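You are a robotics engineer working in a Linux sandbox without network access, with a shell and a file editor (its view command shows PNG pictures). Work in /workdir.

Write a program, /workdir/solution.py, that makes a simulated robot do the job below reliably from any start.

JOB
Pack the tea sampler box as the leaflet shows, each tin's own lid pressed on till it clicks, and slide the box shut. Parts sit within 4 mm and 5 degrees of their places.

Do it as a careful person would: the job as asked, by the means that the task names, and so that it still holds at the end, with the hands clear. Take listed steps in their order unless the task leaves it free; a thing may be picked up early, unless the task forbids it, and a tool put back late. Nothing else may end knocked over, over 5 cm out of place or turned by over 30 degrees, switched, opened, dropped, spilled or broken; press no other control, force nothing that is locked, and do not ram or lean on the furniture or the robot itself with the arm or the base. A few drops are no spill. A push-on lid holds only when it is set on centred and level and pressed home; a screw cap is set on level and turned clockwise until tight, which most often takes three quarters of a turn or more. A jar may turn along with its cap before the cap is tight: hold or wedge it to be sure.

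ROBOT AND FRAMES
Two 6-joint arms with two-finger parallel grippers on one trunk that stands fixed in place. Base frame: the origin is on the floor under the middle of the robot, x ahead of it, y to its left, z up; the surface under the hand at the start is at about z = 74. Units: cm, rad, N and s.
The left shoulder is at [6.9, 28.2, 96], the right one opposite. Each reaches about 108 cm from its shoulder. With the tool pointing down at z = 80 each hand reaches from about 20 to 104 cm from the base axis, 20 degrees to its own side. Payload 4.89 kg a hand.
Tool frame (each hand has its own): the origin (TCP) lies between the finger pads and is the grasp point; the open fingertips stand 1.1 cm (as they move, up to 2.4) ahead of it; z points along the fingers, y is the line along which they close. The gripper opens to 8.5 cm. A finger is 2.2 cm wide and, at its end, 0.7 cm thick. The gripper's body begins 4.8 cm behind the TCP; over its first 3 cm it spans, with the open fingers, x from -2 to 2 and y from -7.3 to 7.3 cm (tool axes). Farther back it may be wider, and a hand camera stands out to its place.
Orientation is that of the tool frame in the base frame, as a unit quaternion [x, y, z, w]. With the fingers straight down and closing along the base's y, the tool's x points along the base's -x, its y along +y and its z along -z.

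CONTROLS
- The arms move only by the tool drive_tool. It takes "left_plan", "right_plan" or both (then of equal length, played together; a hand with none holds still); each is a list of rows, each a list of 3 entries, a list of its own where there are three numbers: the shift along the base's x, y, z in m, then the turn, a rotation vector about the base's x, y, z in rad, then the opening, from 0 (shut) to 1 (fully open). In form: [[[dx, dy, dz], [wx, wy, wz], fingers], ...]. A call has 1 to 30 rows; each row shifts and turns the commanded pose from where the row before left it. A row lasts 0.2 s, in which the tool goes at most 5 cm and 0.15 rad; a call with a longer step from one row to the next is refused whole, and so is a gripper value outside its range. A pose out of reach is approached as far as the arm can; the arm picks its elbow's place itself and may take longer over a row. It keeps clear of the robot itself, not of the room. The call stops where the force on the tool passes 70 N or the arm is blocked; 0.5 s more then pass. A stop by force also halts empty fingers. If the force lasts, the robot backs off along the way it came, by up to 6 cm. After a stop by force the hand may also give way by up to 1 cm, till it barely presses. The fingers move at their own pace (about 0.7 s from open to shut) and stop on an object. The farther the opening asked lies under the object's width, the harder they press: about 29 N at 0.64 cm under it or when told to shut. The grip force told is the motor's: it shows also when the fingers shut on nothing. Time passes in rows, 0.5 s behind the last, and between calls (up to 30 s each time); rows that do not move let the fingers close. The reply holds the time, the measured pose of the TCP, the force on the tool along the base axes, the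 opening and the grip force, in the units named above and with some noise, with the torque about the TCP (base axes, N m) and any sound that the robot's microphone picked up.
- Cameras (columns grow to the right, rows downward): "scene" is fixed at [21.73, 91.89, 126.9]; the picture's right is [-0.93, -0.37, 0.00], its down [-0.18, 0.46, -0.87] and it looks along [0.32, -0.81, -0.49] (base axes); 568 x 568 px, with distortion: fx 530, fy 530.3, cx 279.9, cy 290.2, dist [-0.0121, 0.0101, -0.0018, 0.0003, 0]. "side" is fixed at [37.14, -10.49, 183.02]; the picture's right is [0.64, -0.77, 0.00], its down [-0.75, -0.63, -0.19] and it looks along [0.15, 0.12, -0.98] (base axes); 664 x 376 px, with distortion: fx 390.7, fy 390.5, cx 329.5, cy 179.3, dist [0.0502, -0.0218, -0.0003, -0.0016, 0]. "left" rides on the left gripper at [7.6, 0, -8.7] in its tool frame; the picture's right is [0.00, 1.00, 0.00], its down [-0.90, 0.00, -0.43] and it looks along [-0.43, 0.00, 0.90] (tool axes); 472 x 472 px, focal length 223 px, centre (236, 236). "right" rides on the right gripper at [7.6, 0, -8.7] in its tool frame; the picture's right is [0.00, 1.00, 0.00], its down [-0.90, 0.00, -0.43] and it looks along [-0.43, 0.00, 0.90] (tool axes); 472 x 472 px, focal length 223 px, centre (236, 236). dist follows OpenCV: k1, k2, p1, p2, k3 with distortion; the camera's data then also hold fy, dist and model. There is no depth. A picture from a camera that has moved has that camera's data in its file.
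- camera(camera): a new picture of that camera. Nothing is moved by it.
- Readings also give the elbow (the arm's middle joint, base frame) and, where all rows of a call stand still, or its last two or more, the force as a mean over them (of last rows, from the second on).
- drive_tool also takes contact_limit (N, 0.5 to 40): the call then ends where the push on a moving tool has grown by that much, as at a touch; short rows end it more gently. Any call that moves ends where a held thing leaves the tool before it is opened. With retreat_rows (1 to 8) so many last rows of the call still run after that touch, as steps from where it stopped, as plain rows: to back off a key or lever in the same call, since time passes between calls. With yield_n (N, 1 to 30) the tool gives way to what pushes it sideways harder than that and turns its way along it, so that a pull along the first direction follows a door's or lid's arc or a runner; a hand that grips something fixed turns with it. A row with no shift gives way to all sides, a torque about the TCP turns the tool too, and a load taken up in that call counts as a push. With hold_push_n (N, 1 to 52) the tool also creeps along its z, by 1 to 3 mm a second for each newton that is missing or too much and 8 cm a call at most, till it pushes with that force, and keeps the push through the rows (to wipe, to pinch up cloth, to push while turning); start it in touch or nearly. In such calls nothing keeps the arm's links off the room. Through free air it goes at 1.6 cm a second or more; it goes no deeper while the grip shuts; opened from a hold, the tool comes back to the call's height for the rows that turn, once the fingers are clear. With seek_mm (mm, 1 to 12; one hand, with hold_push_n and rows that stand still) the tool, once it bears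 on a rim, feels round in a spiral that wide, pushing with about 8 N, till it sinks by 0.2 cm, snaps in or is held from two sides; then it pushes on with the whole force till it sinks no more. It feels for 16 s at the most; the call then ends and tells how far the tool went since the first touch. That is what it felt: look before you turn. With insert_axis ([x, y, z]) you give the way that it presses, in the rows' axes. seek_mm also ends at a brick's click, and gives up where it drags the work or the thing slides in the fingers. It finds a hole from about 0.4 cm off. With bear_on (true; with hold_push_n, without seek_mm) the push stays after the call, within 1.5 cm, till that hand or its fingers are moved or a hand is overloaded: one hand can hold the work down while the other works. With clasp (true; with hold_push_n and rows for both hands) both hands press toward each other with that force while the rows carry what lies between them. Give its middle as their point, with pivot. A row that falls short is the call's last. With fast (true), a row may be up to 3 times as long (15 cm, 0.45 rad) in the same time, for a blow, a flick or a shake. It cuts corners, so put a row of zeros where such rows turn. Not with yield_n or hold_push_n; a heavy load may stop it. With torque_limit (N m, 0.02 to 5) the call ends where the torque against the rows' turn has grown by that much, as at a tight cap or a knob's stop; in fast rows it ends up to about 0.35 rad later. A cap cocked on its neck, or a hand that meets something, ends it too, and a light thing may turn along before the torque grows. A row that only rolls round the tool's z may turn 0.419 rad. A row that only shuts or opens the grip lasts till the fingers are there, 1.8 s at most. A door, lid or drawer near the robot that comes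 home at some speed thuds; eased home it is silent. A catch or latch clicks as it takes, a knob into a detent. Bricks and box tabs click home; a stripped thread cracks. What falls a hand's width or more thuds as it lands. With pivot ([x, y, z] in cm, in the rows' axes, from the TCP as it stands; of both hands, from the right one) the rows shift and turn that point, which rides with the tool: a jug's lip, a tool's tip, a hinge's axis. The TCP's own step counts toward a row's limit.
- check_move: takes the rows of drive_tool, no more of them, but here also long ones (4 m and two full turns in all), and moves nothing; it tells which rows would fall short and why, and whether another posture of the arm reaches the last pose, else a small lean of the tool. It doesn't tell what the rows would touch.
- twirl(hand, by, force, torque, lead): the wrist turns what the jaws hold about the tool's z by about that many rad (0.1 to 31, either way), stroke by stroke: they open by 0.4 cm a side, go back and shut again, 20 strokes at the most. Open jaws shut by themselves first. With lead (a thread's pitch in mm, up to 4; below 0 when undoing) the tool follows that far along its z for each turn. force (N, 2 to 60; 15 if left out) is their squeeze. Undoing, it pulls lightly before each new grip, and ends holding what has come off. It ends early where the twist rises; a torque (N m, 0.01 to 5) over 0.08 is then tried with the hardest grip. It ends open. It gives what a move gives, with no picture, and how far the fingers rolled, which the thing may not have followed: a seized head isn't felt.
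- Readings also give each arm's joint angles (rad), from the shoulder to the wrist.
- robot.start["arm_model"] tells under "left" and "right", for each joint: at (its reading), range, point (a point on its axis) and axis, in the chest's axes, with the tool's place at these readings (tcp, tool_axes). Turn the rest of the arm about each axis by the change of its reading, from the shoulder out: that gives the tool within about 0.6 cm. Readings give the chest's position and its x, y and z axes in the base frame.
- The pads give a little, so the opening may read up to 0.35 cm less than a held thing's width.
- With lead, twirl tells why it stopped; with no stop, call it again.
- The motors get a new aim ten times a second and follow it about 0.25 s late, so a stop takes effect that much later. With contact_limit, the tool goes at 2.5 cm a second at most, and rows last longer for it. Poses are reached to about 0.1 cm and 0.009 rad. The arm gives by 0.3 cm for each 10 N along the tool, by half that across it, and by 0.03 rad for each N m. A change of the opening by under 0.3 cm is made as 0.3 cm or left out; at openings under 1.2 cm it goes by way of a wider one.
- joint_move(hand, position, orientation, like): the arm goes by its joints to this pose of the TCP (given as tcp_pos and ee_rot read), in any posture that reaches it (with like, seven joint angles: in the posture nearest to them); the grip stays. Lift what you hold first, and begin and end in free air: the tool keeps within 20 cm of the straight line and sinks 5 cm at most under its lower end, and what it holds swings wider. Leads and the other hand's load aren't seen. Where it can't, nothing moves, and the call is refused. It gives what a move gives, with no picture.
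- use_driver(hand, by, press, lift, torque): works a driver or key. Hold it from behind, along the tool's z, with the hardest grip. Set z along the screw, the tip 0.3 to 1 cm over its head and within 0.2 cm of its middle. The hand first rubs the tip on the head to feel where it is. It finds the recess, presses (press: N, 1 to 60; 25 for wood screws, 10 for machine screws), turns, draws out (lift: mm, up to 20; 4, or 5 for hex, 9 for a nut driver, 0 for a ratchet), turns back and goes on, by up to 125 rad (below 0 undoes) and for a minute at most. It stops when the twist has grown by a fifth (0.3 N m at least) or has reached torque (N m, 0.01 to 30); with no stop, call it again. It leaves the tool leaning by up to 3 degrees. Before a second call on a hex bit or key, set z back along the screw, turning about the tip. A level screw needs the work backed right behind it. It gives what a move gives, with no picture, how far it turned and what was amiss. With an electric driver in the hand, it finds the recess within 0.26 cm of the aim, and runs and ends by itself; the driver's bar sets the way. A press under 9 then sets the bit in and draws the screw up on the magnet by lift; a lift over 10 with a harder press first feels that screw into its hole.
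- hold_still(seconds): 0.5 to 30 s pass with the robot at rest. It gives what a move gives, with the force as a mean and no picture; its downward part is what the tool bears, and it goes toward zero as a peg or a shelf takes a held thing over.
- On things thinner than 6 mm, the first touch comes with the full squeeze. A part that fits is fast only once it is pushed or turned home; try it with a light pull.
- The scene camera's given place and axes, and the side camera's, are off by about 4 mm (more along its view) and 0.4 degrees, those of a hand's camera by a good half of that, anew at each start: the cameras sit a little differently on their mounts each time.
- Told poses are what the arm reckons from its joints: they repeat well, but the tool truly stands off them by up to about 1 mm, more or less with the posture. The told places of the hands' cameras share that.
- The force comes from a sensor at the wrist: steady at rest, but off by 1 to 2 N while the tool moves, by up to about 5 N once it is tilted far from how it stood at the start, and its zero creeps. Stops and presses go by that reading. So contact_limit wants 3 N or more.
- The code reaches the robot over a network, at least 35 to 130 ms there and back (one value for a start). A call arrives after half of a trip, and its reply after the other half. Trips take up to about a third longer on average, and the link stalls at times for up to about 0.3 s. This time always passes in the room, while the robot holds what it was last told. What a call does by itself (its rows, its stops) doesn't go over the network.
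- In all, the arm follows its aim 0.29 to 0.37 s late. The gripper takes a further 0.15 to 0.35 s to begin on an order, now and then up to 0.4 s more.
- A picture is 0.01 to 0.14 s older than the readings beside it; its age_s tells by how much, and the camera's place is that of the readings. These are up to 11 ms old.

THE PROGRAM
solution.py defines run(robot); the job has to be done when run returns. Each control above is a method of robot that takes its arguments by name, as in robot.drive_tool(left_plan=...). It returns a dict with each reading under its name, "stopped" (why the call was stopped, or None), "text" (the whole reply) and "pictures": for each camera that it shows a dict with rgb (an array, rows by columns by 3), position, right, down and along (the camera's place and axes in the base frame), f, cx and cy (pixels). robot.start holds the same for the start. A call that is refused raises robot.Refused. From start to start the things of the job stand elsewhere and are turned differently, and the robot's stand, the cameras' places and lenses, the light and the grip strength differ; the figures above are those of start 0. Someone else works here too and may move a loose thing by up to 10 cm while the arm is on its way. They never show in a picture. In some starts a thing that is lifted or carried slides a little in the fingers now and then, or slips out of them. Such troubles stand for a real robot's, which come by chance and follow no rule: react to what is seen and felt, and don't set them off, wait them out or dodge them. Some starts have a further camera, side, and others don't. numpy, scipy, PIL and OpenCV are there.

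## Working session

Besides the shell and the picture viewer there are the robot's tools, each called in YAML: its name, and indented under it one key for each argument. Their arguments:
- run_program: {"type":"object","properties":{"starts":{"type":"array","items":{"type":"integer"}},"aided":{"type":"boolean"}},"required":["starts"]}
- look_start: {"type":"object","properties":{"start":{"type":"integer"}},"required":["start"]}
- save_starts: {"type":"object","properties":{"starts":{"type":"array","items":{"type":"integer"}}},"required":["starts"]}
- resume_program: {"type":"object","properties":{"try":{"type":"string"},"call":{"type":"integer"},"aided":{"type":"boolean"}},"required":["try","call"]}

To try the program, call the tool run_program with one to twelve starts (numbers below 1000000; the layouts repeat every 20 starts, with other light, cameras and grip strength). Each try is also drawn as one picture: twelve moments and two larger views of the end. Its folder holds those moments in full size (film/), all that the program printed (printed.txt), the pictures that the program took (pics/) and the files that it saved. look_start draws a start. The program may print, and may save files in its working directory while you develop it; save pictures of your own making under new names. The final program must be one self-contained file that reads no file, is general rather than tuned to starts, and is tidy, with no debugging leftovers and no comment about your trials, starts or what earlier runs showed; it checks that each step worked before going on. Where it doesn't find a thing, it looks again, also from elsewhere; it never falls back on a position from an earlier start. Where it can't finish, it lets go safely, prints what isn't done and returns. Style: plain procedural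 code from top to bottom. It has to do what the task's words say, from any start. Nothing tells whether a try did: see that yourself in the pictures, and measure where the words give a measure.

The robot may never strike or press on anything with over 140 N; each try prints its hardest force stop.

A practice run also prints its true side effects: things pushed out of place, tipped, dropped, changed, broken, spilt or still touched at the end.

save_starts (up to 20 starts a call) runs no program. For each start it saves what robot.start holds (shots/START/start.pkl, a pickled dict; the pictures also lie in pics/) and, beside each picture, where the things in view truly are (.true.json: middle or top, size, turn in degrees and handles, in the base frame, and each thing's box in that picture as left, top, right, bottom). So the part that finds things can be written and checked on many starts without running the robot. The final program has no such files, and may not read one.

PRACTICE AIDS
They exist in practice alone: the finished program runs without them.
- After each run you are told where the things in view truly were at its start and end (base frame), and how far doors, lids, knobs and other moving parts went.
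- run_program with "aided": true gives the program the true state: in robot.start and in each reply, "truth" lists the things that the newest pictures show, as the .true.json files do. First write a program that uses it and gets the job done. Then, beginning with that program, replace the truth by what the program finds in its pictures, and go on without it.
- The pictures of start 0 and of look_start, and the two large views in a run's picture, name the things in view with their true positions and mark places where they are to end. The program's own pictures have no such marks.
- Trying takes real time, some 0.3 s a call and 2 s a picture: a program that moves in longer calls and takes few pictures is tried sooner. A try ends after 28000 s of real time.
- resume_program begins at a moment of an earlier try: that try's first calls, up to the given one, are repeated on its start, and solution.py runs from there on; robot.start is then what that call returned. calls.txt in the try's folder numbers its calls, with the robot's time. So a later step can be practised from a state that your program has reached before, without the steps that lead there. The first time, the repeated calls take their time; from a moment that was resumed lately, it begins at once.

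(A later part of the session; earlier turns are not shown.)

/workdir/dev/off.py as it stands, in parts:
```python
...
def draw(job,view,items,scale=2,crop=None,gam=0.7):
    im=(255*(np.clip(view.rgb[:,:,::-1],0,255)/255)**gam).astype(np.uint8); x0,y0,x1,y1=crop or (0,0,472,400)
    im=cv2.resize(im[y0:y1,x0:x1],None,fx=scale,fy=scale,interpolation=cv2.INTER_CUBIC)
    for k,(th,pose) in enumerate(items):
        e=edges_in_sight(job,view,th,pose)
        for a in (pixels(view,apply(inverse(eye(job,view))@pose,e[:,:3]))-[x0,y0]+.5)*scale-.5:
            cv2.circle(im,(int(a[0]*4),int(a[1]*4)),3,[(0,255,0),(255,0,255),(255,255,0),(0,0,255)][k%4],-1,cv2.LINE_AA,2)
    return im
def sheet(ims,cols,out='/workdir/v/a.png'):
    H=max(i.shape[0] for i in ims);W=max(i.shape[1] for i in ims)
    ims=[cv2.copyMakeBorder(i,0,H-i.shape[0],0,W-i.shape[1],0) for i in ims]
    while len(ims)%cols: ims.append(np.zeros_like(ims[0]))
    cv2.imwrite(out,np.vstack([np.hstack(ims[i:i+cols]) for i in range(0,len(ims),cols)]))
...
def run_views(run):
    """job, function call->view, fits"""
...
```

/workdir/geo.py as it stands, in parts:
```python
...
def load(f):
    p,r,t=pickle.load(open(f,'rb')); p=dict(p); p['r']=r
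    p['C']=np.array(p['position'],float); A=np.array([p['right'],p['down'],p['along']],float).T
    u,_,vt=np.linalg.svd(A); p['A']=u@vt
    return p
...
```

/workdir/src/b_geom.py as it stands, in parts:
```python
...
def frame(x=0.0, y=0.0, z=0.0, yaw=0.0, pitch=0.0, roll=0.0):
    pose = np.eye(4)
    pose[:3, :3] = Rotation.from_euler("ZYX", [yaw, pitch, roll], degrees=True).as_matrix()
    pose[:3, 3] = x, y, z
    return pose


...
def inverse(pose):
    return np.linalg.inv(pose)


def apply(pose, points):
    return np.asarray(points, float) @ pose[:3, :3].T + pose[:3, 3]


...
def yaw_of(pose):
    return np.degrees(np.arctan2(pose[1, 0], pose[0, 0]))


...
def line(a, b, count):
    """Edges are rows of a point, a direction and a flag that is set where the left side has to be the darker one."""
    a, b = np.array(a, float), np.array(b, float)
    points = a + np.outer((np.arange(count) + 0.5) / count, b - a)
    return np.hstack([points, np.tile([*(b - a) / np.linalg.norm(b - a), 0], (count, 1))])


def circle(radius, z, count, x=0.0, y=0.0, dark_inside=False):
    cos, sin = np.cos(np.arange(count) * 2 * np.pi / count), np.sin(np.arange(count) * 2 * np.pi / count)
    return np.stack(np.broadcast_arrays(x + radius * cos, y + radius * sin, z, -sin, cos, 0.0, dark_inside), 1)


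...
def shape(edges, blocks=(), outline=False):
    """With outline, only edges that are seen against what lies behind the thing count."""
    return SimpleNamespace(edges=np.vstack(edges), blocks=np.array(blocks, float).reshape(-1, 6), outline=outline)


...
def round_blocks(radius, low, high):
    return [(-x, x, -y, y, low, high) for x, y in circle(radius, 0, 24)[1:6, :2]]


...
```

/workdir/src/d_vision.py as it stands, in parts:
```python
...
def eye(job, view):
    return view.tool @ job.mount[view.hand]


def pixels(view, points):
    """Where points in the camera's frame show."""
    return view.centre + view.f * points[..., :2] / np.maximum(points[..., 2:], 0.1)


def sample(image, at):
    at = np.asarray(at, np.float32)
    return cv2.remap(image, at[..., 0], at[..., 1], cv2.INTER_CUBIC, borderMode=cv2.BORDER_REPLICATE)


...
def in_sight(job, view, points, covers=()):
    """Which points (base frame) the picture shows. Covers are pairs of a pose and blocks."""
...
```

View /workdir/start0/pics/000_scene.png

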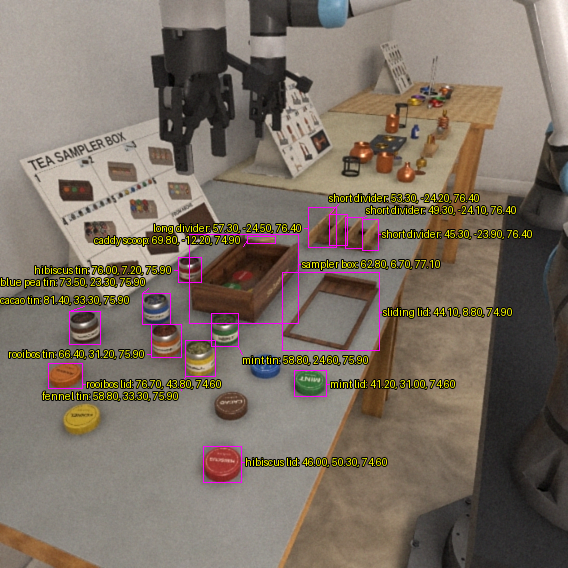

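```bash
cd /workdir && grep -A40 "pack_scoop" runs/011_start2/printed.txt | cut -c1-200; echo; grep -B6 -A3 "left the tool" runs/011_start3/printed.txt runs/010_start0/printed.txt | cut -c1-220; grep -A16 "pack_cap \['mint" runs/011_start4/printed.txt | cut -c1-200
```

```text
#453 t=668 pack_scoop []
  #455 spot ['right', 'scoop'] 0.89 [ 0.02 -0.23 -0.09  0.    0.    2.4 ]
  #461 r {'contact_limit': 5.0} box[19.02  5.54  3.07] F[ 0.7 -0.9  0.4] w1.32  
  #462 fingers -0.35 -> 0.27 grip 28.6
  #465 fit FILLED_BOX 0.80 [ 0.06 -0.14  0.    0.    0.   -0.39]
  #465 fit SCOOP 0.90 [-0.06 -0.01  0.01  0.52 -0.56  0.03]
  #471 r {'contact_limit': 4.0} box[ 8.15 -2.55  3.76] F[ 0.6 -1.   0.5] w0.27  
  #472 fingers 0.67 -> 0.59 grip 0.1
#474 t=706 slide_lid []
  #476 spot ['right', 'sliding lid'] 0.97 [ 0.05  0.   -0.09  0.    0.   -0.3 ]
  #479 r {'contact_limit': 5.0} box[ 15.61 -13.78   2.91] F[-0.2 -0.5  0.3] w3.16  
  #480 fingers 0.60 -> 1.4 grip 28.7
  #483 fit FILLED_BOX 1.00 [-0.03 -0.05  0.    0.    0.   -0.08]
  #483 fit SLIDER 0.92 [ 0.09  0.01 -0.14  0.64 -1.57  0.11]
  #486 fit SLIDER 0.84 [ 0.   -0.13  0.02  0.    0.37  0.42]
  #488 r {'contact_limit': 4.0} box[33.63  0.1   8.74] F[ 0.7 -0.2 -0.2] w1.4  
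  #490 r {'contact_limit': 4.0} box[33.5   0.07  8.71] F[ 1.  -0.9 -0.9] w1.4 stopped in row 3 (right hand): TOUCH 
  #492 r {'contact_limit': 4.0} box[29.33  0.09  8.25] F[ 0.9 -1.6 -0.1] w1.4  
  #494 r {'contact_limit': 8.0} box[14.64  0.14  8.23] F[-0.1 -2.7  0.1] w1.4  
  #495 r {'contact_limit': 8.0} box[10.71  0.12  8.26] F[ 1.6 -3.  -2.3] w1.4  
  #496 fingers 2.20 -> 2.24 grip 0.0
calls 500 clock 753.0
                                                                                                                                                                                                        

runs/011_start3/printed.txt-  #211 l {'contact_limit': 4.0} box[3.48 2.75 6.66] F[ 0.1  0.1 -0.7] w4.29  
runs/011_start3/printed.txt-  #212 fingers 4.79 -> 4.76 grip 0.1
runs/011_start3/printed.txt-#213 t=341 pack_tin ['cacao']
runs/011_start3/printed.txt-  #215 spot ['left', 'cacao tin'] 1.00 [ 0.39  0.15 -0.    0.    0.    0.  ]
runs/011_start3/printed.txt-  #221 l {'contact_limit': 5.0} box[-15.93  14.71   5.3 ] F[ 0.9  0.3 -0.3] w5.77  
runs/011_start3/printed.txt-  #222 fingers 3.65 -> 4.29 grip 17.9
runs/011_start3/printed.txt:  #223 l {} box[-3.01  2.92 15.06] F[ 1.3  0.3 -0.3] w3.57 stopped in row 12 (left hand): the held thing left the tool 
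runs/011_start3/printed.txt:TROUBLE the left hand was stopped: stopped in row 12 (left hand): the held thing left the tool; the commanded pose is now the measured one
runs/011_start3/printed.txt-#225 t=358 pack_cap ['rooibos']
runs/011_start3/printed.txt-  #227 spot ['left', 'rooibos cap'] 0.67 [-0.04  0.06 -0.    0.    0.    0.  ]
runs/011_start3/printed.txt-  #231 l {'contact_limit': 5.0} box[-39.72  -8.97   2.49] F[ 0.7 -0.4 -0.7] w6.23  
--
runs/010_start0/printed.txt-  #296 l {'contact_limit': 4.0} box[-8.15 -2.71  7.24] F[ 0.  -1.1  1.8] w0.0 stopped in row 3 (left hand): TOUCH 
runs/010_start0/printed.txt-  #298 fit CAP 0.62 [ 0.26  0.06 -0.4   0.    0.    0.  ]
runs/010_start0/printed.txt-#298 t=451 pack_cap ['mint']
runs/010_start0/printed.txt-  #300 spot ['left', 'mint cap'] 0.92 [ 0.2   0.01  0.    0.    0.   -0.  ]
runs/010_start0/printed.txt-  #306 l {'contact_limit': 5.0} box[-24.62 -21.32   2.68] F[-0.1 -0.4  0.4] w6.28  
runs/010_start0/printed.txt-  #307 fingers 4.15 -> 4.75 grip 22.7
runs/010_start0/printed.txt:  #308 l {} box[-2.39  2.91 15.28] F[-0.4 -0.1  0.1] w3.95 stopped in row 18 (left hand): the held thing left the tool 
runs/010_start0/printed.txt-1]
runs/010_start0/printed.txt-                                                                                                                           ~^^^^^^^^^^^^^^
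runs/010_start0/printed.txt-  File "solution.py", line 827, in pack_cap
--
runs/010_start0/printed.txt-    ~~~~~~^^^^^^^^^^^^^^^^^^^^^^^^^^^^^^^^^^^^^^^^^^^^^^^^^^^^^^^^^^^^^^^^^^^^^^^^^^^^^^^^^^^^^^^^^^^^^^^^^^^^^^
runs/010_start0/printed.txt-  File "solution.py", line 352, in travel
runs/010_start0/printed.txt-    move(job, hand, start, end, goal, step=step)
runs/010_start0/printed.txt-    ~~~~^^^^^^^^^^^^^^^^^^^^^^^^^^^^^^^^^^^^^^^^
runs/010_start0/printed.txt-  File "solution.py", line 300, in move
runs/010_start0/printed.txt-    raise Trouble(f"the {hand} hand was stopped: {stopped}")
runs/010_start0/printed.txt:<run_path>.Trouble: the left hand was stopped: stopped in row 18 (left hand): the held thing left the tool; the commanded pose is now the measured one
runs/010_start0/printed.txt-
runs/010_start0/printed.txt-calls 308 clock 467.3
#284 t=437 pack_cap ['mint']
  #286 spot ['left', 'mint cap'] 0.94 [ 0.36 -0.06 -0.03  0.    0.    0.  ]
  #292 l {'contact_limit': 5.0} box[14.42 21.37  2.26] F[-0.8 -0.5  0.4] w6.31  
  #293 fingers 4.15 -> 4.76 grip 21.8
  #296 fit FILLED_BOX 0.75 [-0.06 -0.03  0.    0.    0.   -0.31]
  #296 fit CAP 0.92 [ 0.01 -0.01 -0.12  0.07 -0.14  0.  ]
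  #297 fit TIN 0.97 [-0.24 -0.02  0.    0.    0.    0.  ]
  #302 l {'contact_limit': 4.0} box[-2.43  3.09  7.52] F[ 0.  -0.6  1.3] w4.76 stopped in row 4 (left hand): TOUCH 
  #303 fingers 5.21 -> 5.19 grip 0.0
  #305 fingers 0.00 -> 0.0 grip 27.0
TROUBLE the left hand cannot reach its goal
#315 t=474 pack_cap ['fennel']
  #317 spot ['left', 'fennel cap'] 0.65 [ 0.06  0.3  -0.03  0.    0.    0.  ]
  #320 l {'contact_limit': 5.0} box[40.66 21.92  2.34] F[-0.1 -0.5  0.7] w6.2  
  #321 fingers 4.15 -> 4.76 grip 22.1
  #324 fit FILLED_BOX 0.69 [ 0.    0.03  0.    0.    0.   -0.34]
  #324 fit CAP 1.00 [-0.14 -0.01 -0.08 -0.04  0.04 -0.  ]
```

```bash
cd /workdir && ls runs/011_start3/film runs/011_start3/pics | tail -30; nproc; free -g; python3 -c "import mujoco" ; python3 -c "import numba"; python3 -c "import skimage"; python3 -V
```

```text
343_left.json
343_left.png
350_left.json
350_left.png
351_left.json
351_left.png
368_left.json
368_left.png
376_left.json
376_left.png
378_left.json
378_left.png
390_left.json
390_left.png
397_left.json
397_left.png
398_left.json
398_left.png
416_right.json
416_right.png
425_right.json
425_right.png
437_right.json
437_right.png
445_right.json
445_right.png
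446_right.json
446_right.png
450_right.json
450_right.png
2
               total        used        free      shared  buff/cache   available
Mem:               3           0           3           0           0           3
Swap:              0           0           0
Python 3.13.15Traceback (most recent call last):
  File "<string>", line 1, in <module>
    import numba
ModuleNotFoundError: No module named 'numba'
Traceback (most recent call last):
  File "<string>", line 1, in <module>
    import skimage
ModuleNotFoundError: No module named 'skimage'
```

```bash
cd /workdir && python3 -c "import mujoco; print(mujoco.__version__)"; python3 dev/show.py 011_start3 224 1.5 0,0,472,400; grep -n "camera" runs/011_start3/calls.txt | sed -n '36,44p'
```

```text
3.10.0
224:224 356.2 s camera
227:227 361.3 s camera
235:235 374.3 s camera
236:236 374.4 s camera
249:249 397.9 s camera
259:259 412.0 s camera
260:260 412.1 s camera
274:274 435.6 s camera
284:284 450.8 s camera
```

View /workdir/v/a.png

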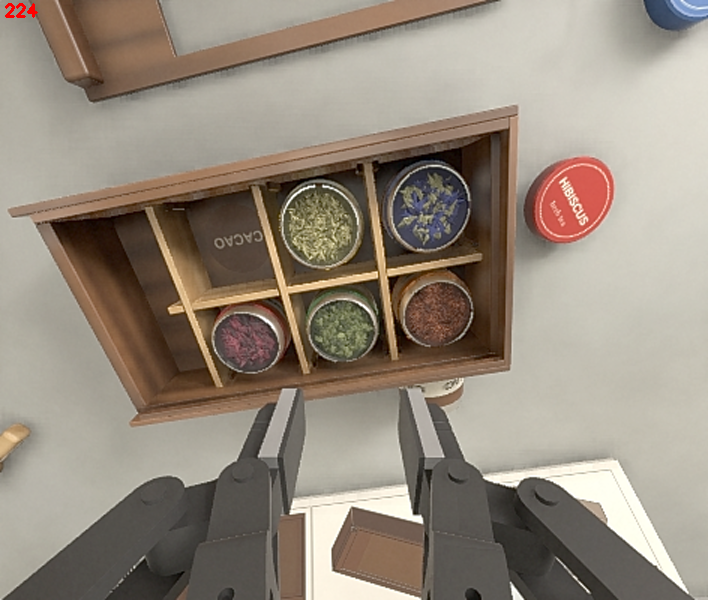

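```bash
cd /workdir && cat > t11.py <<'E'
exec(open('/workdir/dev/off.py').read())
job,view,F=run_views('011_start0')
ims=[]
for c,crop in ((86,(100,60,400,360)),(99,(80,40,400,360)),(96,(60,40,420,360)),(148,(120,130,360,370))):
    v=view(c); v.rgb=v.rgb
    x0,y0,x1,y1=crop
    ims.append(cv2.resize(draw(job,v,[],1,crop),(600,600),interpolation=cv2.INTER_CUBIC))
sheet(ims,2)
E
python3 t11.py; python3 - <<'E'
import json,glob
for f in sorted(glob.glob('/workdir/shots/0/pics/*scene*.true.json'))[:1]:
    for t in json.load(open(f)): print(t if isinstance(t,str) else {k:v for k,v in t.items() if k!='box'})
E
```

```text
time_s
things
```

View /workdir/v/a.png

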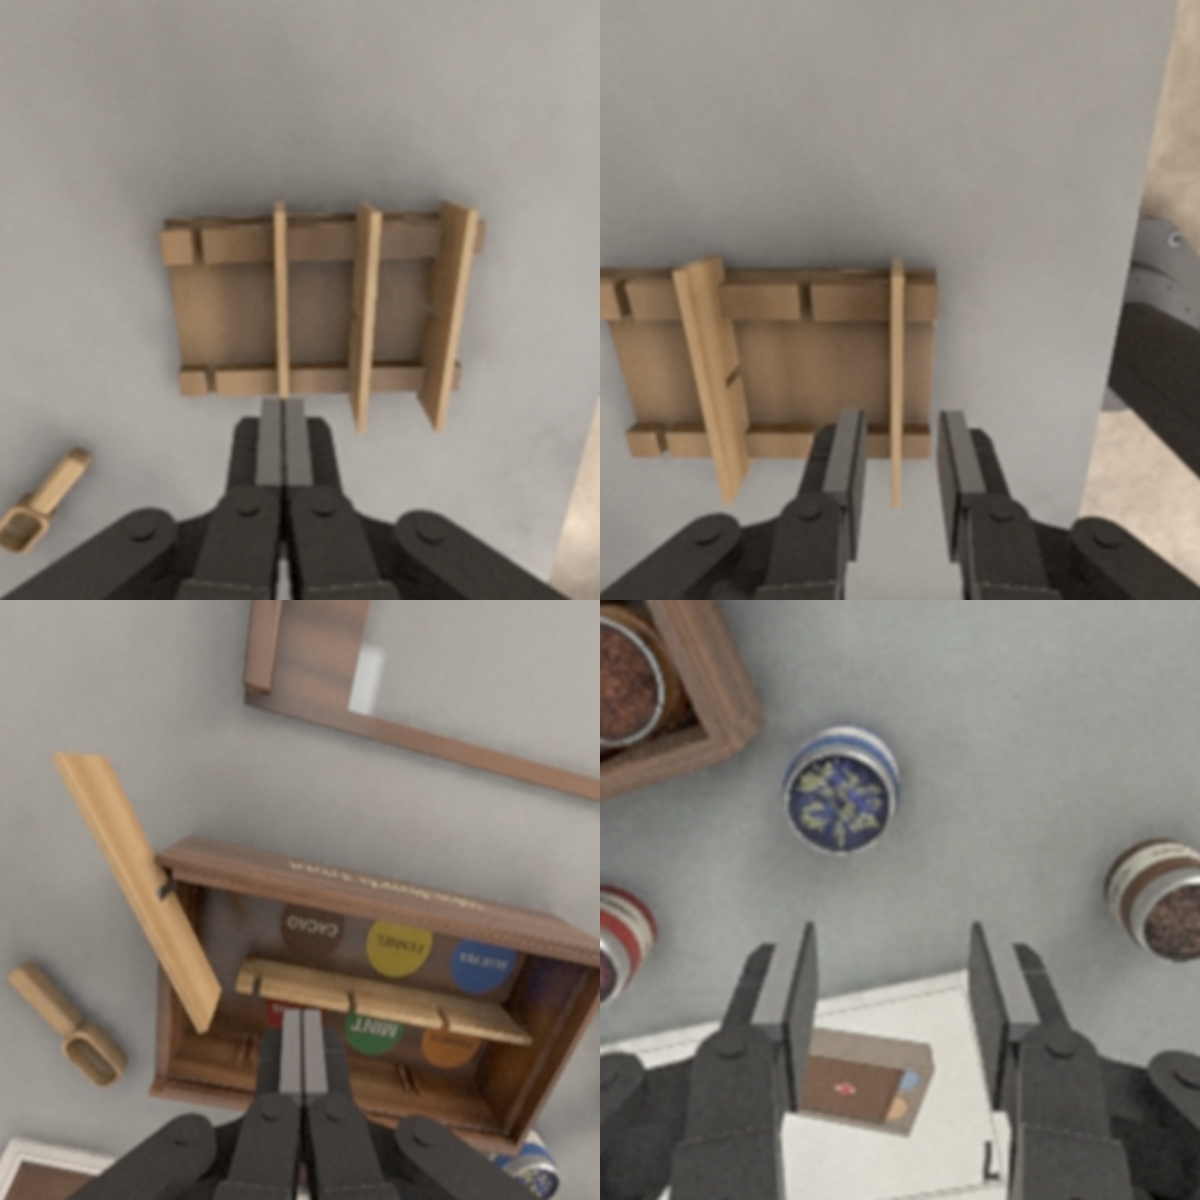

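```bash
cd /workdir && cat > t12.py <<'E'
exec(open('/workdir/dev/off.py').read())
job,view,F=run_views('011_start2')
cams=[int(l.split()[0]) for l in open('/workdir/runs/011_start2/calls.txt') if l.strip().endswith('camera')]
sp=[x for x in F if x[2]=='SHORT' and x[6]>1]
calls=sorted({x[0] for x in sp}); print(calls)
x=max([x for x in sp if x[0]==calls[-1]],key=lambda x:x[5])
st=pickle.load(open('/workdir/runs/011_start2/state_51.pkl','rb')) if os.path.exists('/workdir/runs/011_start2/state_51.pkl') else None
long_=max([x for x in F if x[2]=='LONG' and x[6]>1],key=lambda x:x[5])[4]
rack=long_@frame(z=-0.6)
print(inverse(rack)@x[4])
def rk(p):
    hx,y0,y1,a,b,top=p
    return shape([line((-hx,y0,.6),(-hx,y1,.6),20),line((hx,y0,.6),(hx,y1,.6),20),line((-hx,y0,.6),(hx,y0,.6),20),line((-hx,y1,.6),(hx,y1,.6),20)]+[line((s*k,y0,top),(s*k,y1,top),20) for s in(1,-1) for k in(a,b)])
ims=[]
for c in (calls[-1],calls[0]):
    v=view(c,2.2); ims.append(draw(job,v,[(rk((4.8,-13.5,1.5,2.8,4.4,2.1)),rack)],3,(80,90,400,310)))
sheet(ims,1)
E
python3 t12.py; python3 - <<'E'
import json,glob
f=sorted(glob.glob('/workdir/shots/0/pics/*scene*.true.json'))[0]
for t in json.load(open(f))['things']: print({k:v for k,v in t.items() if k!='box'})
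E
```

```text
[74, 102, 129]
[[ -1.      0.      0.     -0.071]
 [ -0.     -1.      0.    -12.011]
 [  0.      0.      1.      0.6  ]
 [  0.      0.      0.      1.   ]]
{'name': 'sampler box', 'centre': [62.8, 6.7, 77.1], 'size': [23.4, 12.8, 6.2], 'yaw': -89.0, 'tilt': 0, 'foot_top_z': [74.0, 80.2]}
{'name': 'long divider', 'centre': [57.3, -24.5, 76.4], 'size': [18.3, 0.4, 3.6], 'yaw': -92.0, 'tilt': 0, 'foot_top_z': [74.6, 78.2]}
{'name': 'short divider', 'centre': [45.3, -23.9, 76.4], 'size': [11.1, 0.4, 3.6], 'yaw': -92.0, 'tilt': 0, 'foot_top_z': [74.6, 78.2]}
{'name': 'short divider', 'centre': [49.3, -24.1, 76.4], 'size': [11.1, 0.4, 3.6], 'yaw': -92.0, 'tilt': 0, 'foot_top_z': [74.6, 78.2]}
{'name': 'short divider', 'centre': [53.3, -24.2, 76.4], 'size': [11.1, 0.4, 3.6], 'yaw': -92.0, 'tilt': 0, 'foot_top_z': [74.6, 78.2]}
{'name': 'rooibos tin', 'centre': [66.4, 31.2, 75.9], 'size': [4.6, 4.6, 3.9], 'yaw': -167.0, 'tilt': 0, 'foot_top_z': [74.0, 77.9]}
{'name': 'mint tin', 'centre': [58.8, 24.6, 75.9], 'size': [4.6, 4.6, 3.9], 'yaw': 95.0, 'tilt': 0, 'foot_top_z': [74.0, 77.9]}
{'name': 'hibiscus tin', 'centre': [76.0, 7.2, 75.9], 'size': [4.6, 4.6, 3.9], 'yaw': 117.0, 'tilt': 0, 'foot_top_z': [74.0, 77.9]}
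{'name': 'blue pea tin', 'centre': [73.5, 23.3, 75.9], 'size': [4.6, 4.6, 3.9], 'yaw': -38.0, 'tilt': 0, 'foot_top_z': [74.0, 77.9]}
{'name': 'fennel tin', 'centre': [58.8, 33.3, 75.9], 'size': [4.6, 4.6, 3.9], 'yaw': -58.0, 'tilt': 0, 'foot_top_z': [74.0, 77.9]}
{'name': 'cacao tin', 'centre': [81.4, 33.3, 75.9], 'size': [4.6, 4.6, 3.9], 'yaw': -127.0, 'tilt': 0, 'foot_top_z': [74.0, 77.9]}
{'name': 'caddy scoop', 'centre': [69.8, -12.2, 74.9], 'size': [2.6, 9.6, 1.8], 'yaw': 135.0, 'tilt': 0, 'foot_top_z': [74.0, 75.8]}
{'name': 'sliding lid', 'centre': [44.1, 8.8, 74.9], 'size': [23.0, 11.8, 1.8], 'yaw': -90.0, 'tilt': 0, 'foot_top_z': [74.0, 75.8]}
{'name': 'rooibos lid', 'centre': [76.7, 43.8, 74.6], 'size': [4.9, 4.8, 1.2], 'yaw': 2.0, 'tilt': 0, 'foot_top_z': [74.0, 75.2]}
{'name': 'mint lid', 'centre': [41.2, 31.0, 74.6], 'size': [4.9, 4.8, 1.2], 'yaw': 12.0, 'tilt': 0, 'foot_top_z': [74.0, 75.2]}
{'name': 'hibiscus lid', 'centre': [46.0, 50.3, 74.6], 'size': [4.9, 4.8, 1.2], 'yaw': 15.0, 'tilt': 0, 'foot_top_z': [74.0, 75.2]}
```

View /workdir/v/a.png

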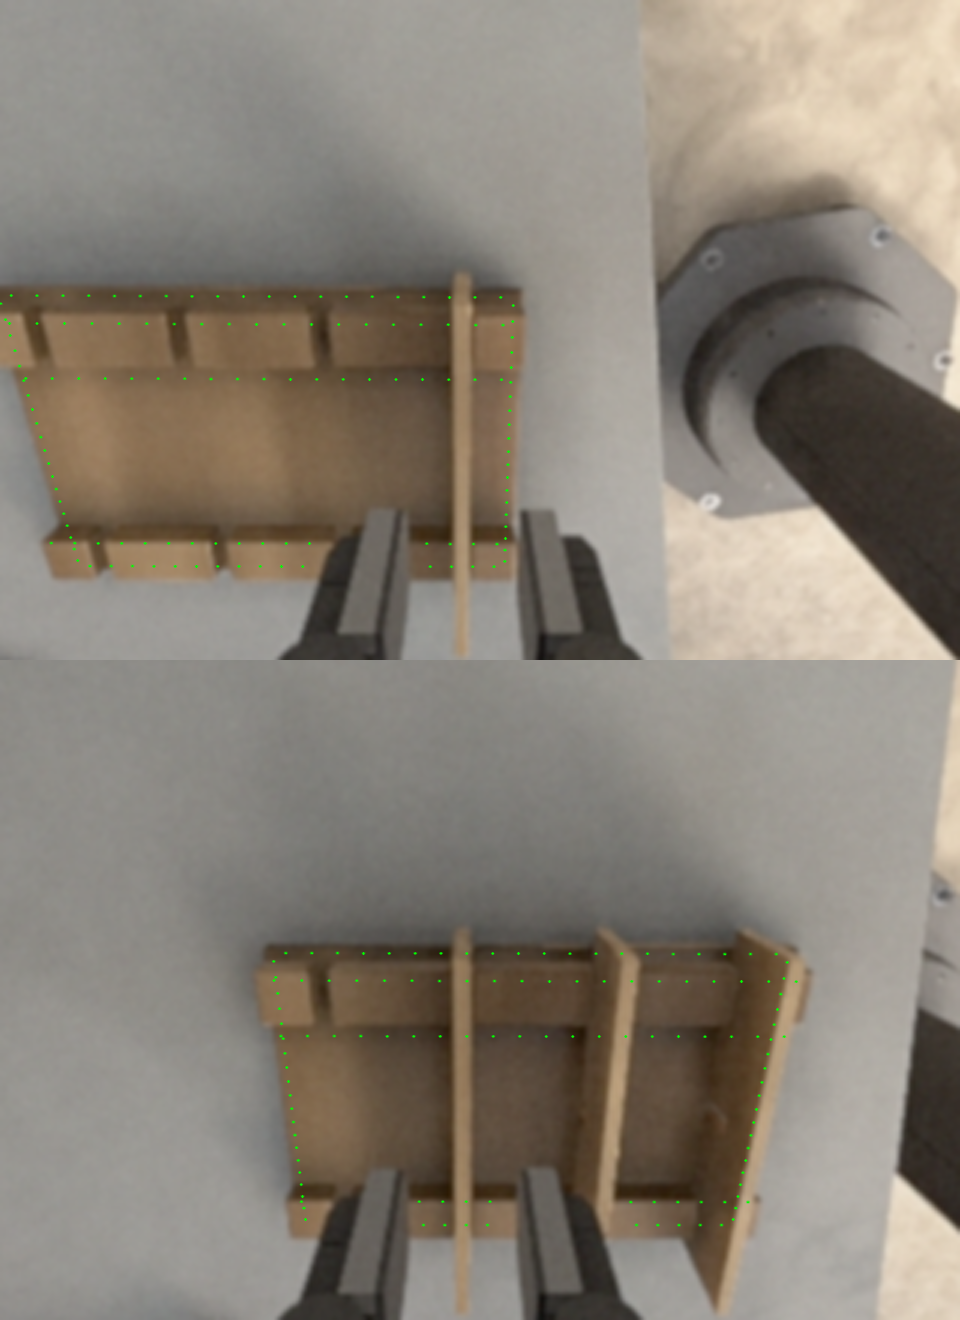

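```bash
cd /workdir && cat > t13.py <<'E'
exec(open('/workdir/dev/off.py').read())
from scipy.optimize import minimize
def strength(job,v,pose,e,covers=()):
    e=e[in_sight(job,v,apply(pose,e[:,:3]),covers)]
    if not len(e): return 0
    T=inverse(eye(job,v))@pose
    at=pixels(v,apply(T,e[:,:3])); al=pixels(v,apply(T,e[:,:3]+.02*e[:,3:6]))-at; al/=np.linalg.norm(al,axis=1,keepdims=True); n=al[:,::-1]*[1,-1]
    d=np.linalg.norm(sample(v.rgb,(at+.7*n)[None])-sample(v.rgb,(at-.7*n)[None]),axis=2)[0]
    return np.minimum(d,25).sum()
data=[]
for run in ('011_start2','011_start3','011_start4'):
    job,view,F=run_views(run)
    calls=sorted({x[0] for x in F if x[2] in('SHORT',) and x[6]>1})
    rack=max([x for x in F if x[2]=='LONG' and x[6]>1],key=lambda x:x[5])[4]@frame(z=-.6)
    sh=max([x for x in F if x[0]==calls[-1]],key=lambda x:x[5])[4]
    if (inverse(rack)@sh)[1,3]>0: rack=rack@frame(yaw=180)
    data+=[(job,view(c,2.2),rack) for c in calls]
def rk(p):
    hx,hy,a,b,top=p; y0,y1=-6-hy,-6+hy
    return np.vstack([line((s*hx,y0,.6),(s*hx,y1,.6),20) for s in(1,-1)]+[line((-3,y,.6),(3,y,.6),15) for y in(y0,y1)]+[line((s*k,y0,top),(s*k,y1,top),20) for s in(1,-1) for k in(a,b)]+[line((s*a,y,top),(s*b,y,top),5) for s in(1,-1) for y in (y0,y1)])
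for p0 in ([5,7.7,3.1,4.8,2.2],[5,7.7,3.,4.7,2.5]):
    r=minimize(lambda p:-sum(strength(j,v,k,rk(p)) for j,v,k in data),p0,method='Nelder-Mead',options=dict(maxfev=300,initial_simplex=np.vstack([p0,p0+.12*np.eye(5)]))); print(r.x,r.fun)
# tin rings: edge strength over (r,z)
job,view,F=run_views('011_start2')
tins=[x for x in F if x[2]=='TIN' and x[6]>5]
best={}
for x in tins:
    if x[0] not in best or x[5]>best[x[0]][5]: best[x[0]]=x
ims=[]
for c,x in list(best.items())[:3]:
    v=view(c); at=pixels(v,apply(inverse(eye(job,v))@x[4],(0,0,2))).astype(int)
    th=shape([circle(2.3,z,30) for z in(0,1,2,3)],round_blocks(2.3,0,3)+round_blocks(1.9,3,3.85))
    ims.append(draw(job,v,[(th,x[4])],5,(at[0]-45,at[1]-45,at[0]+45,at[1]+45)))
j=job
V=[view(c,8.53) for c in [int(l.split()[0]) for l in open('/workdir/runs/011_start2/calls.txt') if l.strip().endswith('camera')][:16]]
c=[]
for v in V:
    for x in best.values():
        p=apply(inverse(eye(job,v))@x[4],(0,0,2)); at=pixels(v,p).astype(int); ray=x[4][:3,3]-eye(job,v)[:3,3]
        if at.min()>35 and at[0]<437 and at[1]<280: c.append((np.hypot(*ray[:2])/np.linalg.norm(ray)**2,v,x,at))
c.sort(key=lambda t:-t[0])
for _,v,x,at in c[:3]: ims.append(draw(job,v,[(th,x[4])],7.5,(at[0]-30,at[1]-30,at[0]+30,at[1]+30)))
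sheet(ims,3)
E
python3 t13.py
```

```text
[4.987 7.748 3.003 4.478 1.702] -19382.7265625
[4.988 7.725 2.961 4.459 1.743] -19197.58203125
```

View /workdir/v/a.png

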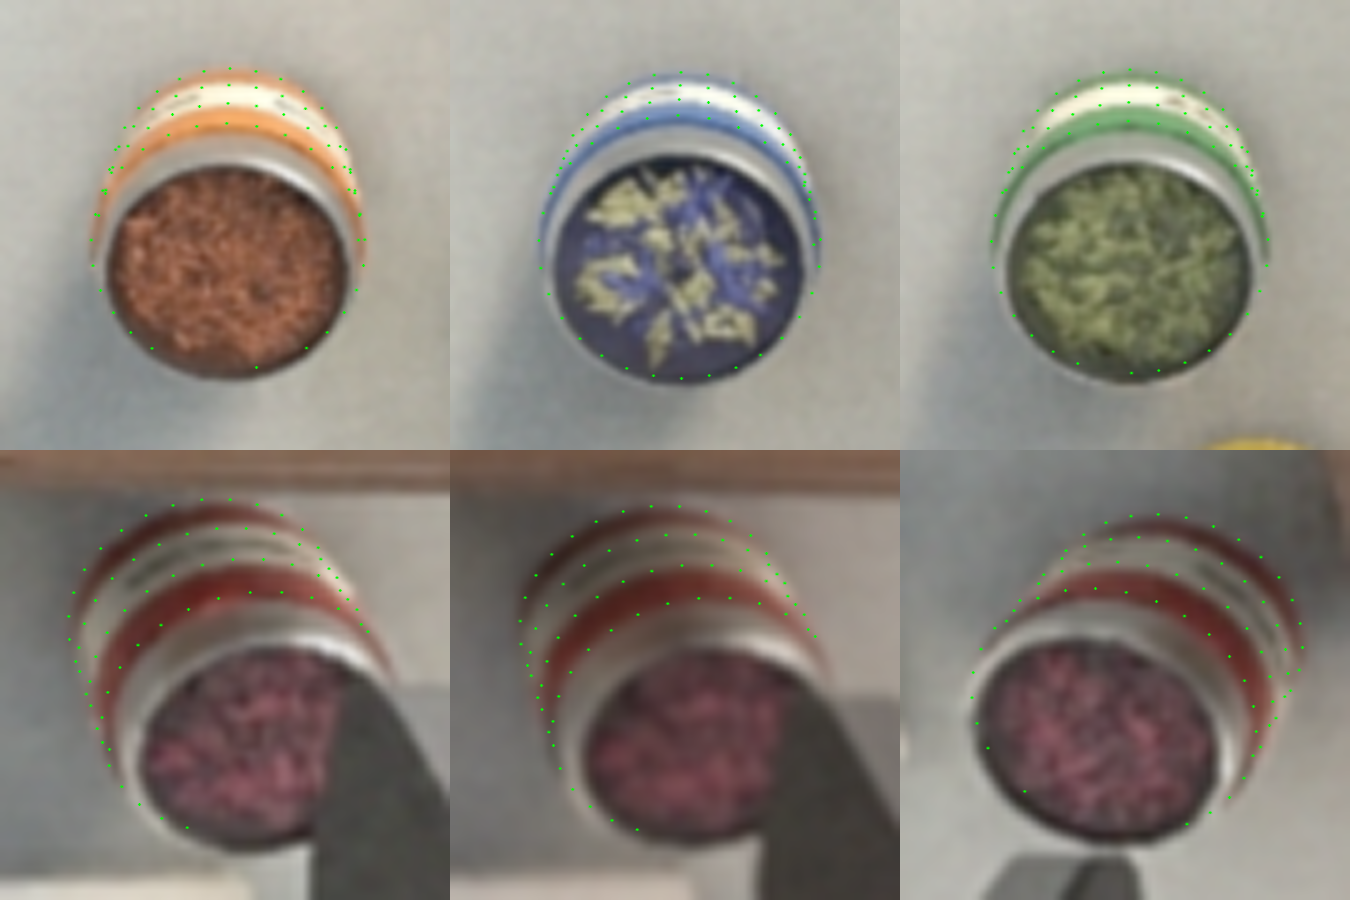

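```bash
cd /workdir && grep -E "fit (CAP|TIN|FILLED)|spot .*cap|pack_cap|limit.: 4.0.*w4.[78]" runs/011_start4/printed.txt | sed -n '/pack_cap/,$p' | cut -c1-110; python3 dev/show.py 011_start4 296,297,314 2 110,90,370,370
```

```text
#238 t=364 pack_cap ['rooibos']
  #240 spot ['left', 'rooibos cap'] 0.71 [ 0.02 -0.29 -0.03  0.    0.   -0.  ]
  #246 fit FILLED_BOX 0.83 [ 0.07  0.07  0.    0.    0.   -0.08]
  #246 fit CAP 0.91 [ 0.02 -0.01 -0.   -0.04 -0.06  0.  ]
  #247 fit TIN 0.93 [-0.13 -0.05  0.    0.    0.    0.  ]
  #249 l {'contact_limit': 4.0} box[-7.7   2.41  6.88] F[-0.7 -0.1  0.6] w4.76  
#257 t=397 pack_cap ['blue pea']
  #259 spot ['left', 'blue pea cap'] 0.83 [ 0.04  0.05 -0.03  0.    0.   -0.  ]
  #269 fit FILLED_BOX 0.63 [-0.14  0.04  0.    0.    0.    0.37]
  #269 fit CAP 1.00 [-0.05  0.01 -0.11  0.01  0.23 -0.  ]
  #270 fit TIN 0.97 [0.11 0.17 0.   0.   0.   0.  ]
  #276 l {'contact_limit': 4.0} box[-7.62 -2.17  6.56] F[ 0.1 -0.7  0.8] w4.84  
#284 t=437 pack_cap ['mint']
  #286 spot ['left', 'mint cap'] 0.94 [ 0.36 -0.06 -0.03  0.    0.    0.  ]
  #296 fit FILLED_BOX 0.75 [-0.06 -0.03  0.    0.    0.   -0.31]
  #296 fit CAP 0.92 [ 0.01 -0.01 -0.12  0.07 -0.14  0.  ]
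  #297 fit TIN 0.97 [-0.24 -0.02  0.    0.    0.    0.  ]
  #302 l {'contact_limit': 4.0} box[-2.43  3.09  7.52] F[ 0.  -0.6  1.3] w4.76 stopped in row 4 (left hand): T
#315 t=474 pack_cap ['fennel']
  #317 spot ['left', 'fennel cap'] 0.65 [ 0.06  0.3  -0.03  0.    0.    0.  ]
  #324 fit FILLED_BOX 0.69 [ 0.    0.03  0.    0.    0.   -0.34]
  #324 fit CAP 1.00 [-0.14 -0.01 -0.08 -0.04  0.04 -0.  ]
  #325 fit TIN 0.88 [-0.13 -0.09  0.    0.    0.    0.  ]
  #331 l {'contact_limit': 4.0} box[-2.49 -2.82  6.61] F[-0.7  0.8  3.2] w4.76  
#339 t=513 pack_cap ['hibiscus']
  #341 spot ['left', 'hibiscus cap'] 0.92 [ 0.19  0.11 -0.03  0.    0.    0.  ]
  #351 fit FILLED_BOX 0.71 [ 0.08 -0.01  0.    0.    0.    0.17]
  #351 fit CAP 0.88 [ 0.03 -0.01 -0.09 -0.18 -0.05 -0.  ]
  #352 fit TIN 0.94 [-0.15  0.02  0.    0.    0.    0.  ]
  #355 l {'contact_limit': 4.0} box[3.4  3.04 6.6 ] F[ 0.3 -0.2  0.8] w4.84  
#363 t=549 pack_cap ['cacao']
  #365 spot ['left', 'cacao cap'] 0.88 [ 0.36  0.06 -0.03  0.    0.   -0.  ]
  #375 fit FILLED_BOX 0.78 [-0.01 -0.03  0.    0.    0.    0.06]
  #375 fit CAP 0.92 [ 0.11 -0.   -0.12 -0.23  0.02  0.  ]
  #376 fit TIN 0.94 [-0.03 -0.01  0.    0.    0.   -0.  ]
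  #378 l {'contact_limit': 4.0} box[ 3.41 -2.94  6.49] F[ 0.  -0.4  0.6] w4.76  
  #397 fit FILLED_BOX 0.97 [ 0.07  0.02  0.    0.    0.   -0.09]
  #419 fit FILLED_BOX 0.00 [0. 0. 0. 0. 0. 0.]Traceback (most recent call last):
  File "/workdir/dev/show.py", line 11, in <module>
    f=PIC[c]; h=f[:-4].split('_')[-1]; p=json.load(open(f[:-4]+'.json')); p['rgb']=cv2.imread(f)[:,:,::-1]
      ~~~^^^
KeyError: 314
```

View /workdir/v/a.png

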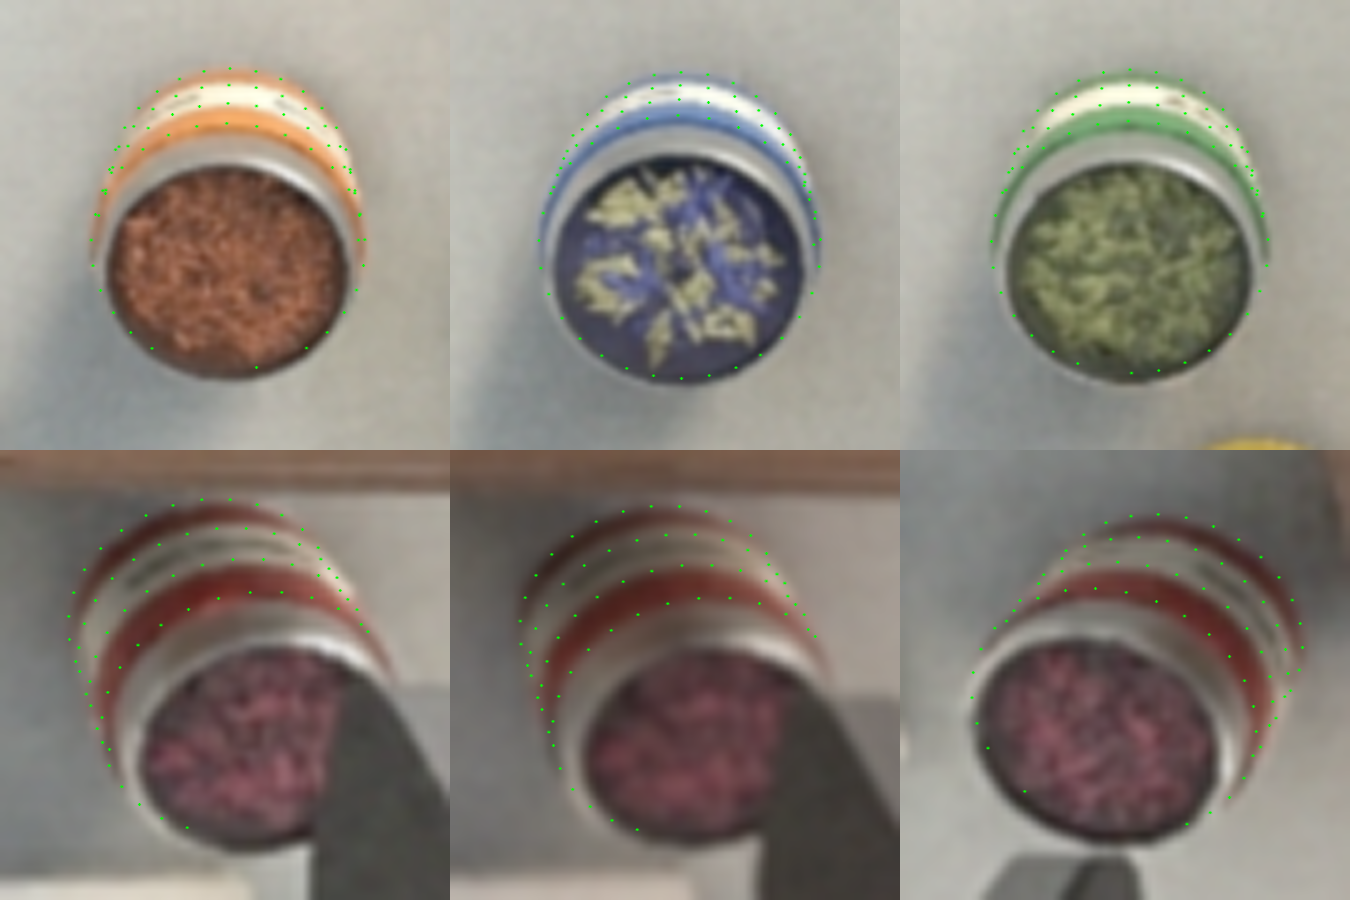

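```bash
cd /workdir && python3 dev/show.py 011_start4 296,297,324,240,317,259 1.7 100,60,380,340
```

```text
(no output)
```

View /workdir/v/a.png

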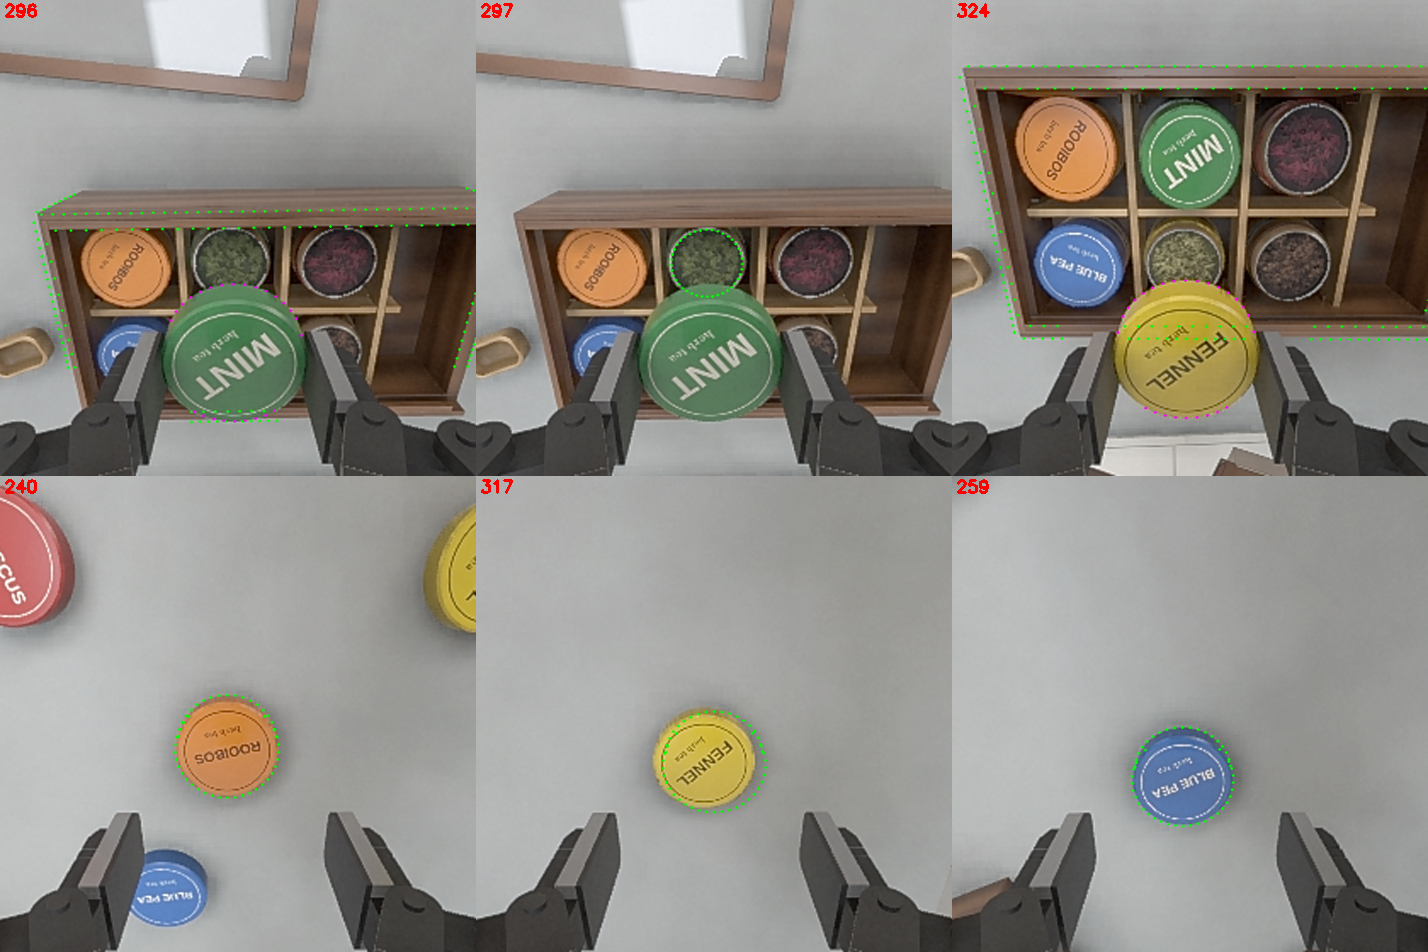

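```bash
cd /workdir && sed -n '299,316p' runs/011_start4/calls.txt | cut -c1-250; sed -n '/pack_cap \[.mint/,/pack_cap \[.hib/p' runs/011_start4/printed.txt | cut -c1-150; python3 dev/show.py 011_start4 312 1.5 0,0,472,400 2>&1 | tail -1; grep camera runs/011_start4/calls.txt | awk '$1>296 && $1<320'
```

```text
299 456.9 s drive_tool
300 457.7 s drive_tool
301 458.6 s drive_tool
302 460.0 s drive_tool
303 461.7 s drive_tool
304 463.1 s drive_tool
305 465.0 s drive_tool
306 465.9 s drive_tool
307 466.9 s drive_tool
308 467.8 s drive_tool
309 468.9 s drive_tool
310 469.7 s drive_tool
311 470.8 s drive_tool
312 470.8 s camera
313 472.3 s drive_tool
314 473.3 s drive_tool
315 474.2 s drive_tool
316 477.9 s drive_tool
#284 t=437 pack_cap ['mint']
  #286 spot ['left', 'mint cap'] 0.94 [ 0.36 -0.06 -0.03  0.    0.    0.  ]
  #292 l {'contact_limit': 5.0} box[14.42 21.37  2.26] F[-0.8 -0.5  0.4] w6.31  
  #293 fingers 4.15 -> 4.76 grip 21.8
  #296 fit FILLED_BOX 0.75 [-0.06 -0.03  0.    0.    0.   -0.31]
  #296 fit CAP 0.92 [ 0.01 -0.01 -0.12  0.07 -0.14  0.  ]
  #297 fit TIN 0.97 [-0.24 -0.02  0.    0.    0.    0.  ]
  #302 l {'contact_limit': 4.0} box[-2.43  3.09  7.52] F[ 0.  -0.6  1.3] w4.76 stopped in row 4 (left hand): TOUCH 
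  #303 fingers 5.21 -> 5.19 grip 0.0
  #305 fingers 0.00 -> 0.0 grip 27.0
TROUBLE the left hand cannot reach its goal
#315 t=474 pack_cap ['fennel']
  #317 spot ['left', 'fennel cap'] 0.65 [ 0.06  0.3  -0.03  0.    0.    0.  ]
  #320 l {'contact_limit': 5.0} box[40.66 21.92  2.34] F[-0.1 -0.5  0.7] w6.2  
  #321 fingers 4.15 -> 4.76 grip 22.1
  #324 fit FILLED_BOX 0.69 [ 0.    0.03  0.    0.    0.   -0.34]
  #324 fit CAP 1.00 [-0.14 -0.01 -0.08 -0.04  0.04 -0.  ]
  #325 fit TIN 0.88 [-0.13 -0.09  0.    0.    0.    0.  ]
  #331 l {'contact_limit': 4.0} box[-2.49 -2.82  6.61] F[-0.7  0.8  3.2] w4.76  
  #332 fingers 5.21 -> 5.19 grip 0.0
  #334 fingers 0.00 -> 0.0 grip 29.8
  #336 l {'contact_limit': 4.0} box[-2.53 -2.84  7.69] F[ 0.3 -0.5  0. ] w0.0 stopped in row 7 (left hand): TOUCH 
  #337 l {'contact_limit': 35.0} box[-2.52 -2.86  7.  ] F[-5.4  2.7 33.8] w0.0  {'heard': 'snap'}
  #338 l {'contact_limit': 4.0} box[-2.54 -2.89  7.04] F[-0.9 -0.2 12.8] w0.0  
#339 t=513 pack_cap ['hibiscus']
297 454.3 s camera
312 470.8 s camera
317 477.9 s camera
```

```bash
cd /workdir && python3 dev/show.py 011_start4 312,324,325 1.7 100,60,380,340; python3 - <<'E'
exec(open('/workdir/dev/off.py').read())
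job,view,F=run_views('011_start4')
st=pickle.load(open('/workdir/runs/011_start4/state_315.pkl','rb'))
v=view(312); print(inverse(st['box'])@v.tool, yaw_of(st['box']), st['box'][:3,3])
E
```

```text
[[ 0.01   1.     0.002 -2.368]
 [ 1.    -0.01   0.003  3.258]
 [ 0.003  0.002 -1.     7.857]
 [ 0.     0.     0.     1.   ]] 83.77220375327963 [63.463 -4.512 74.121]
```

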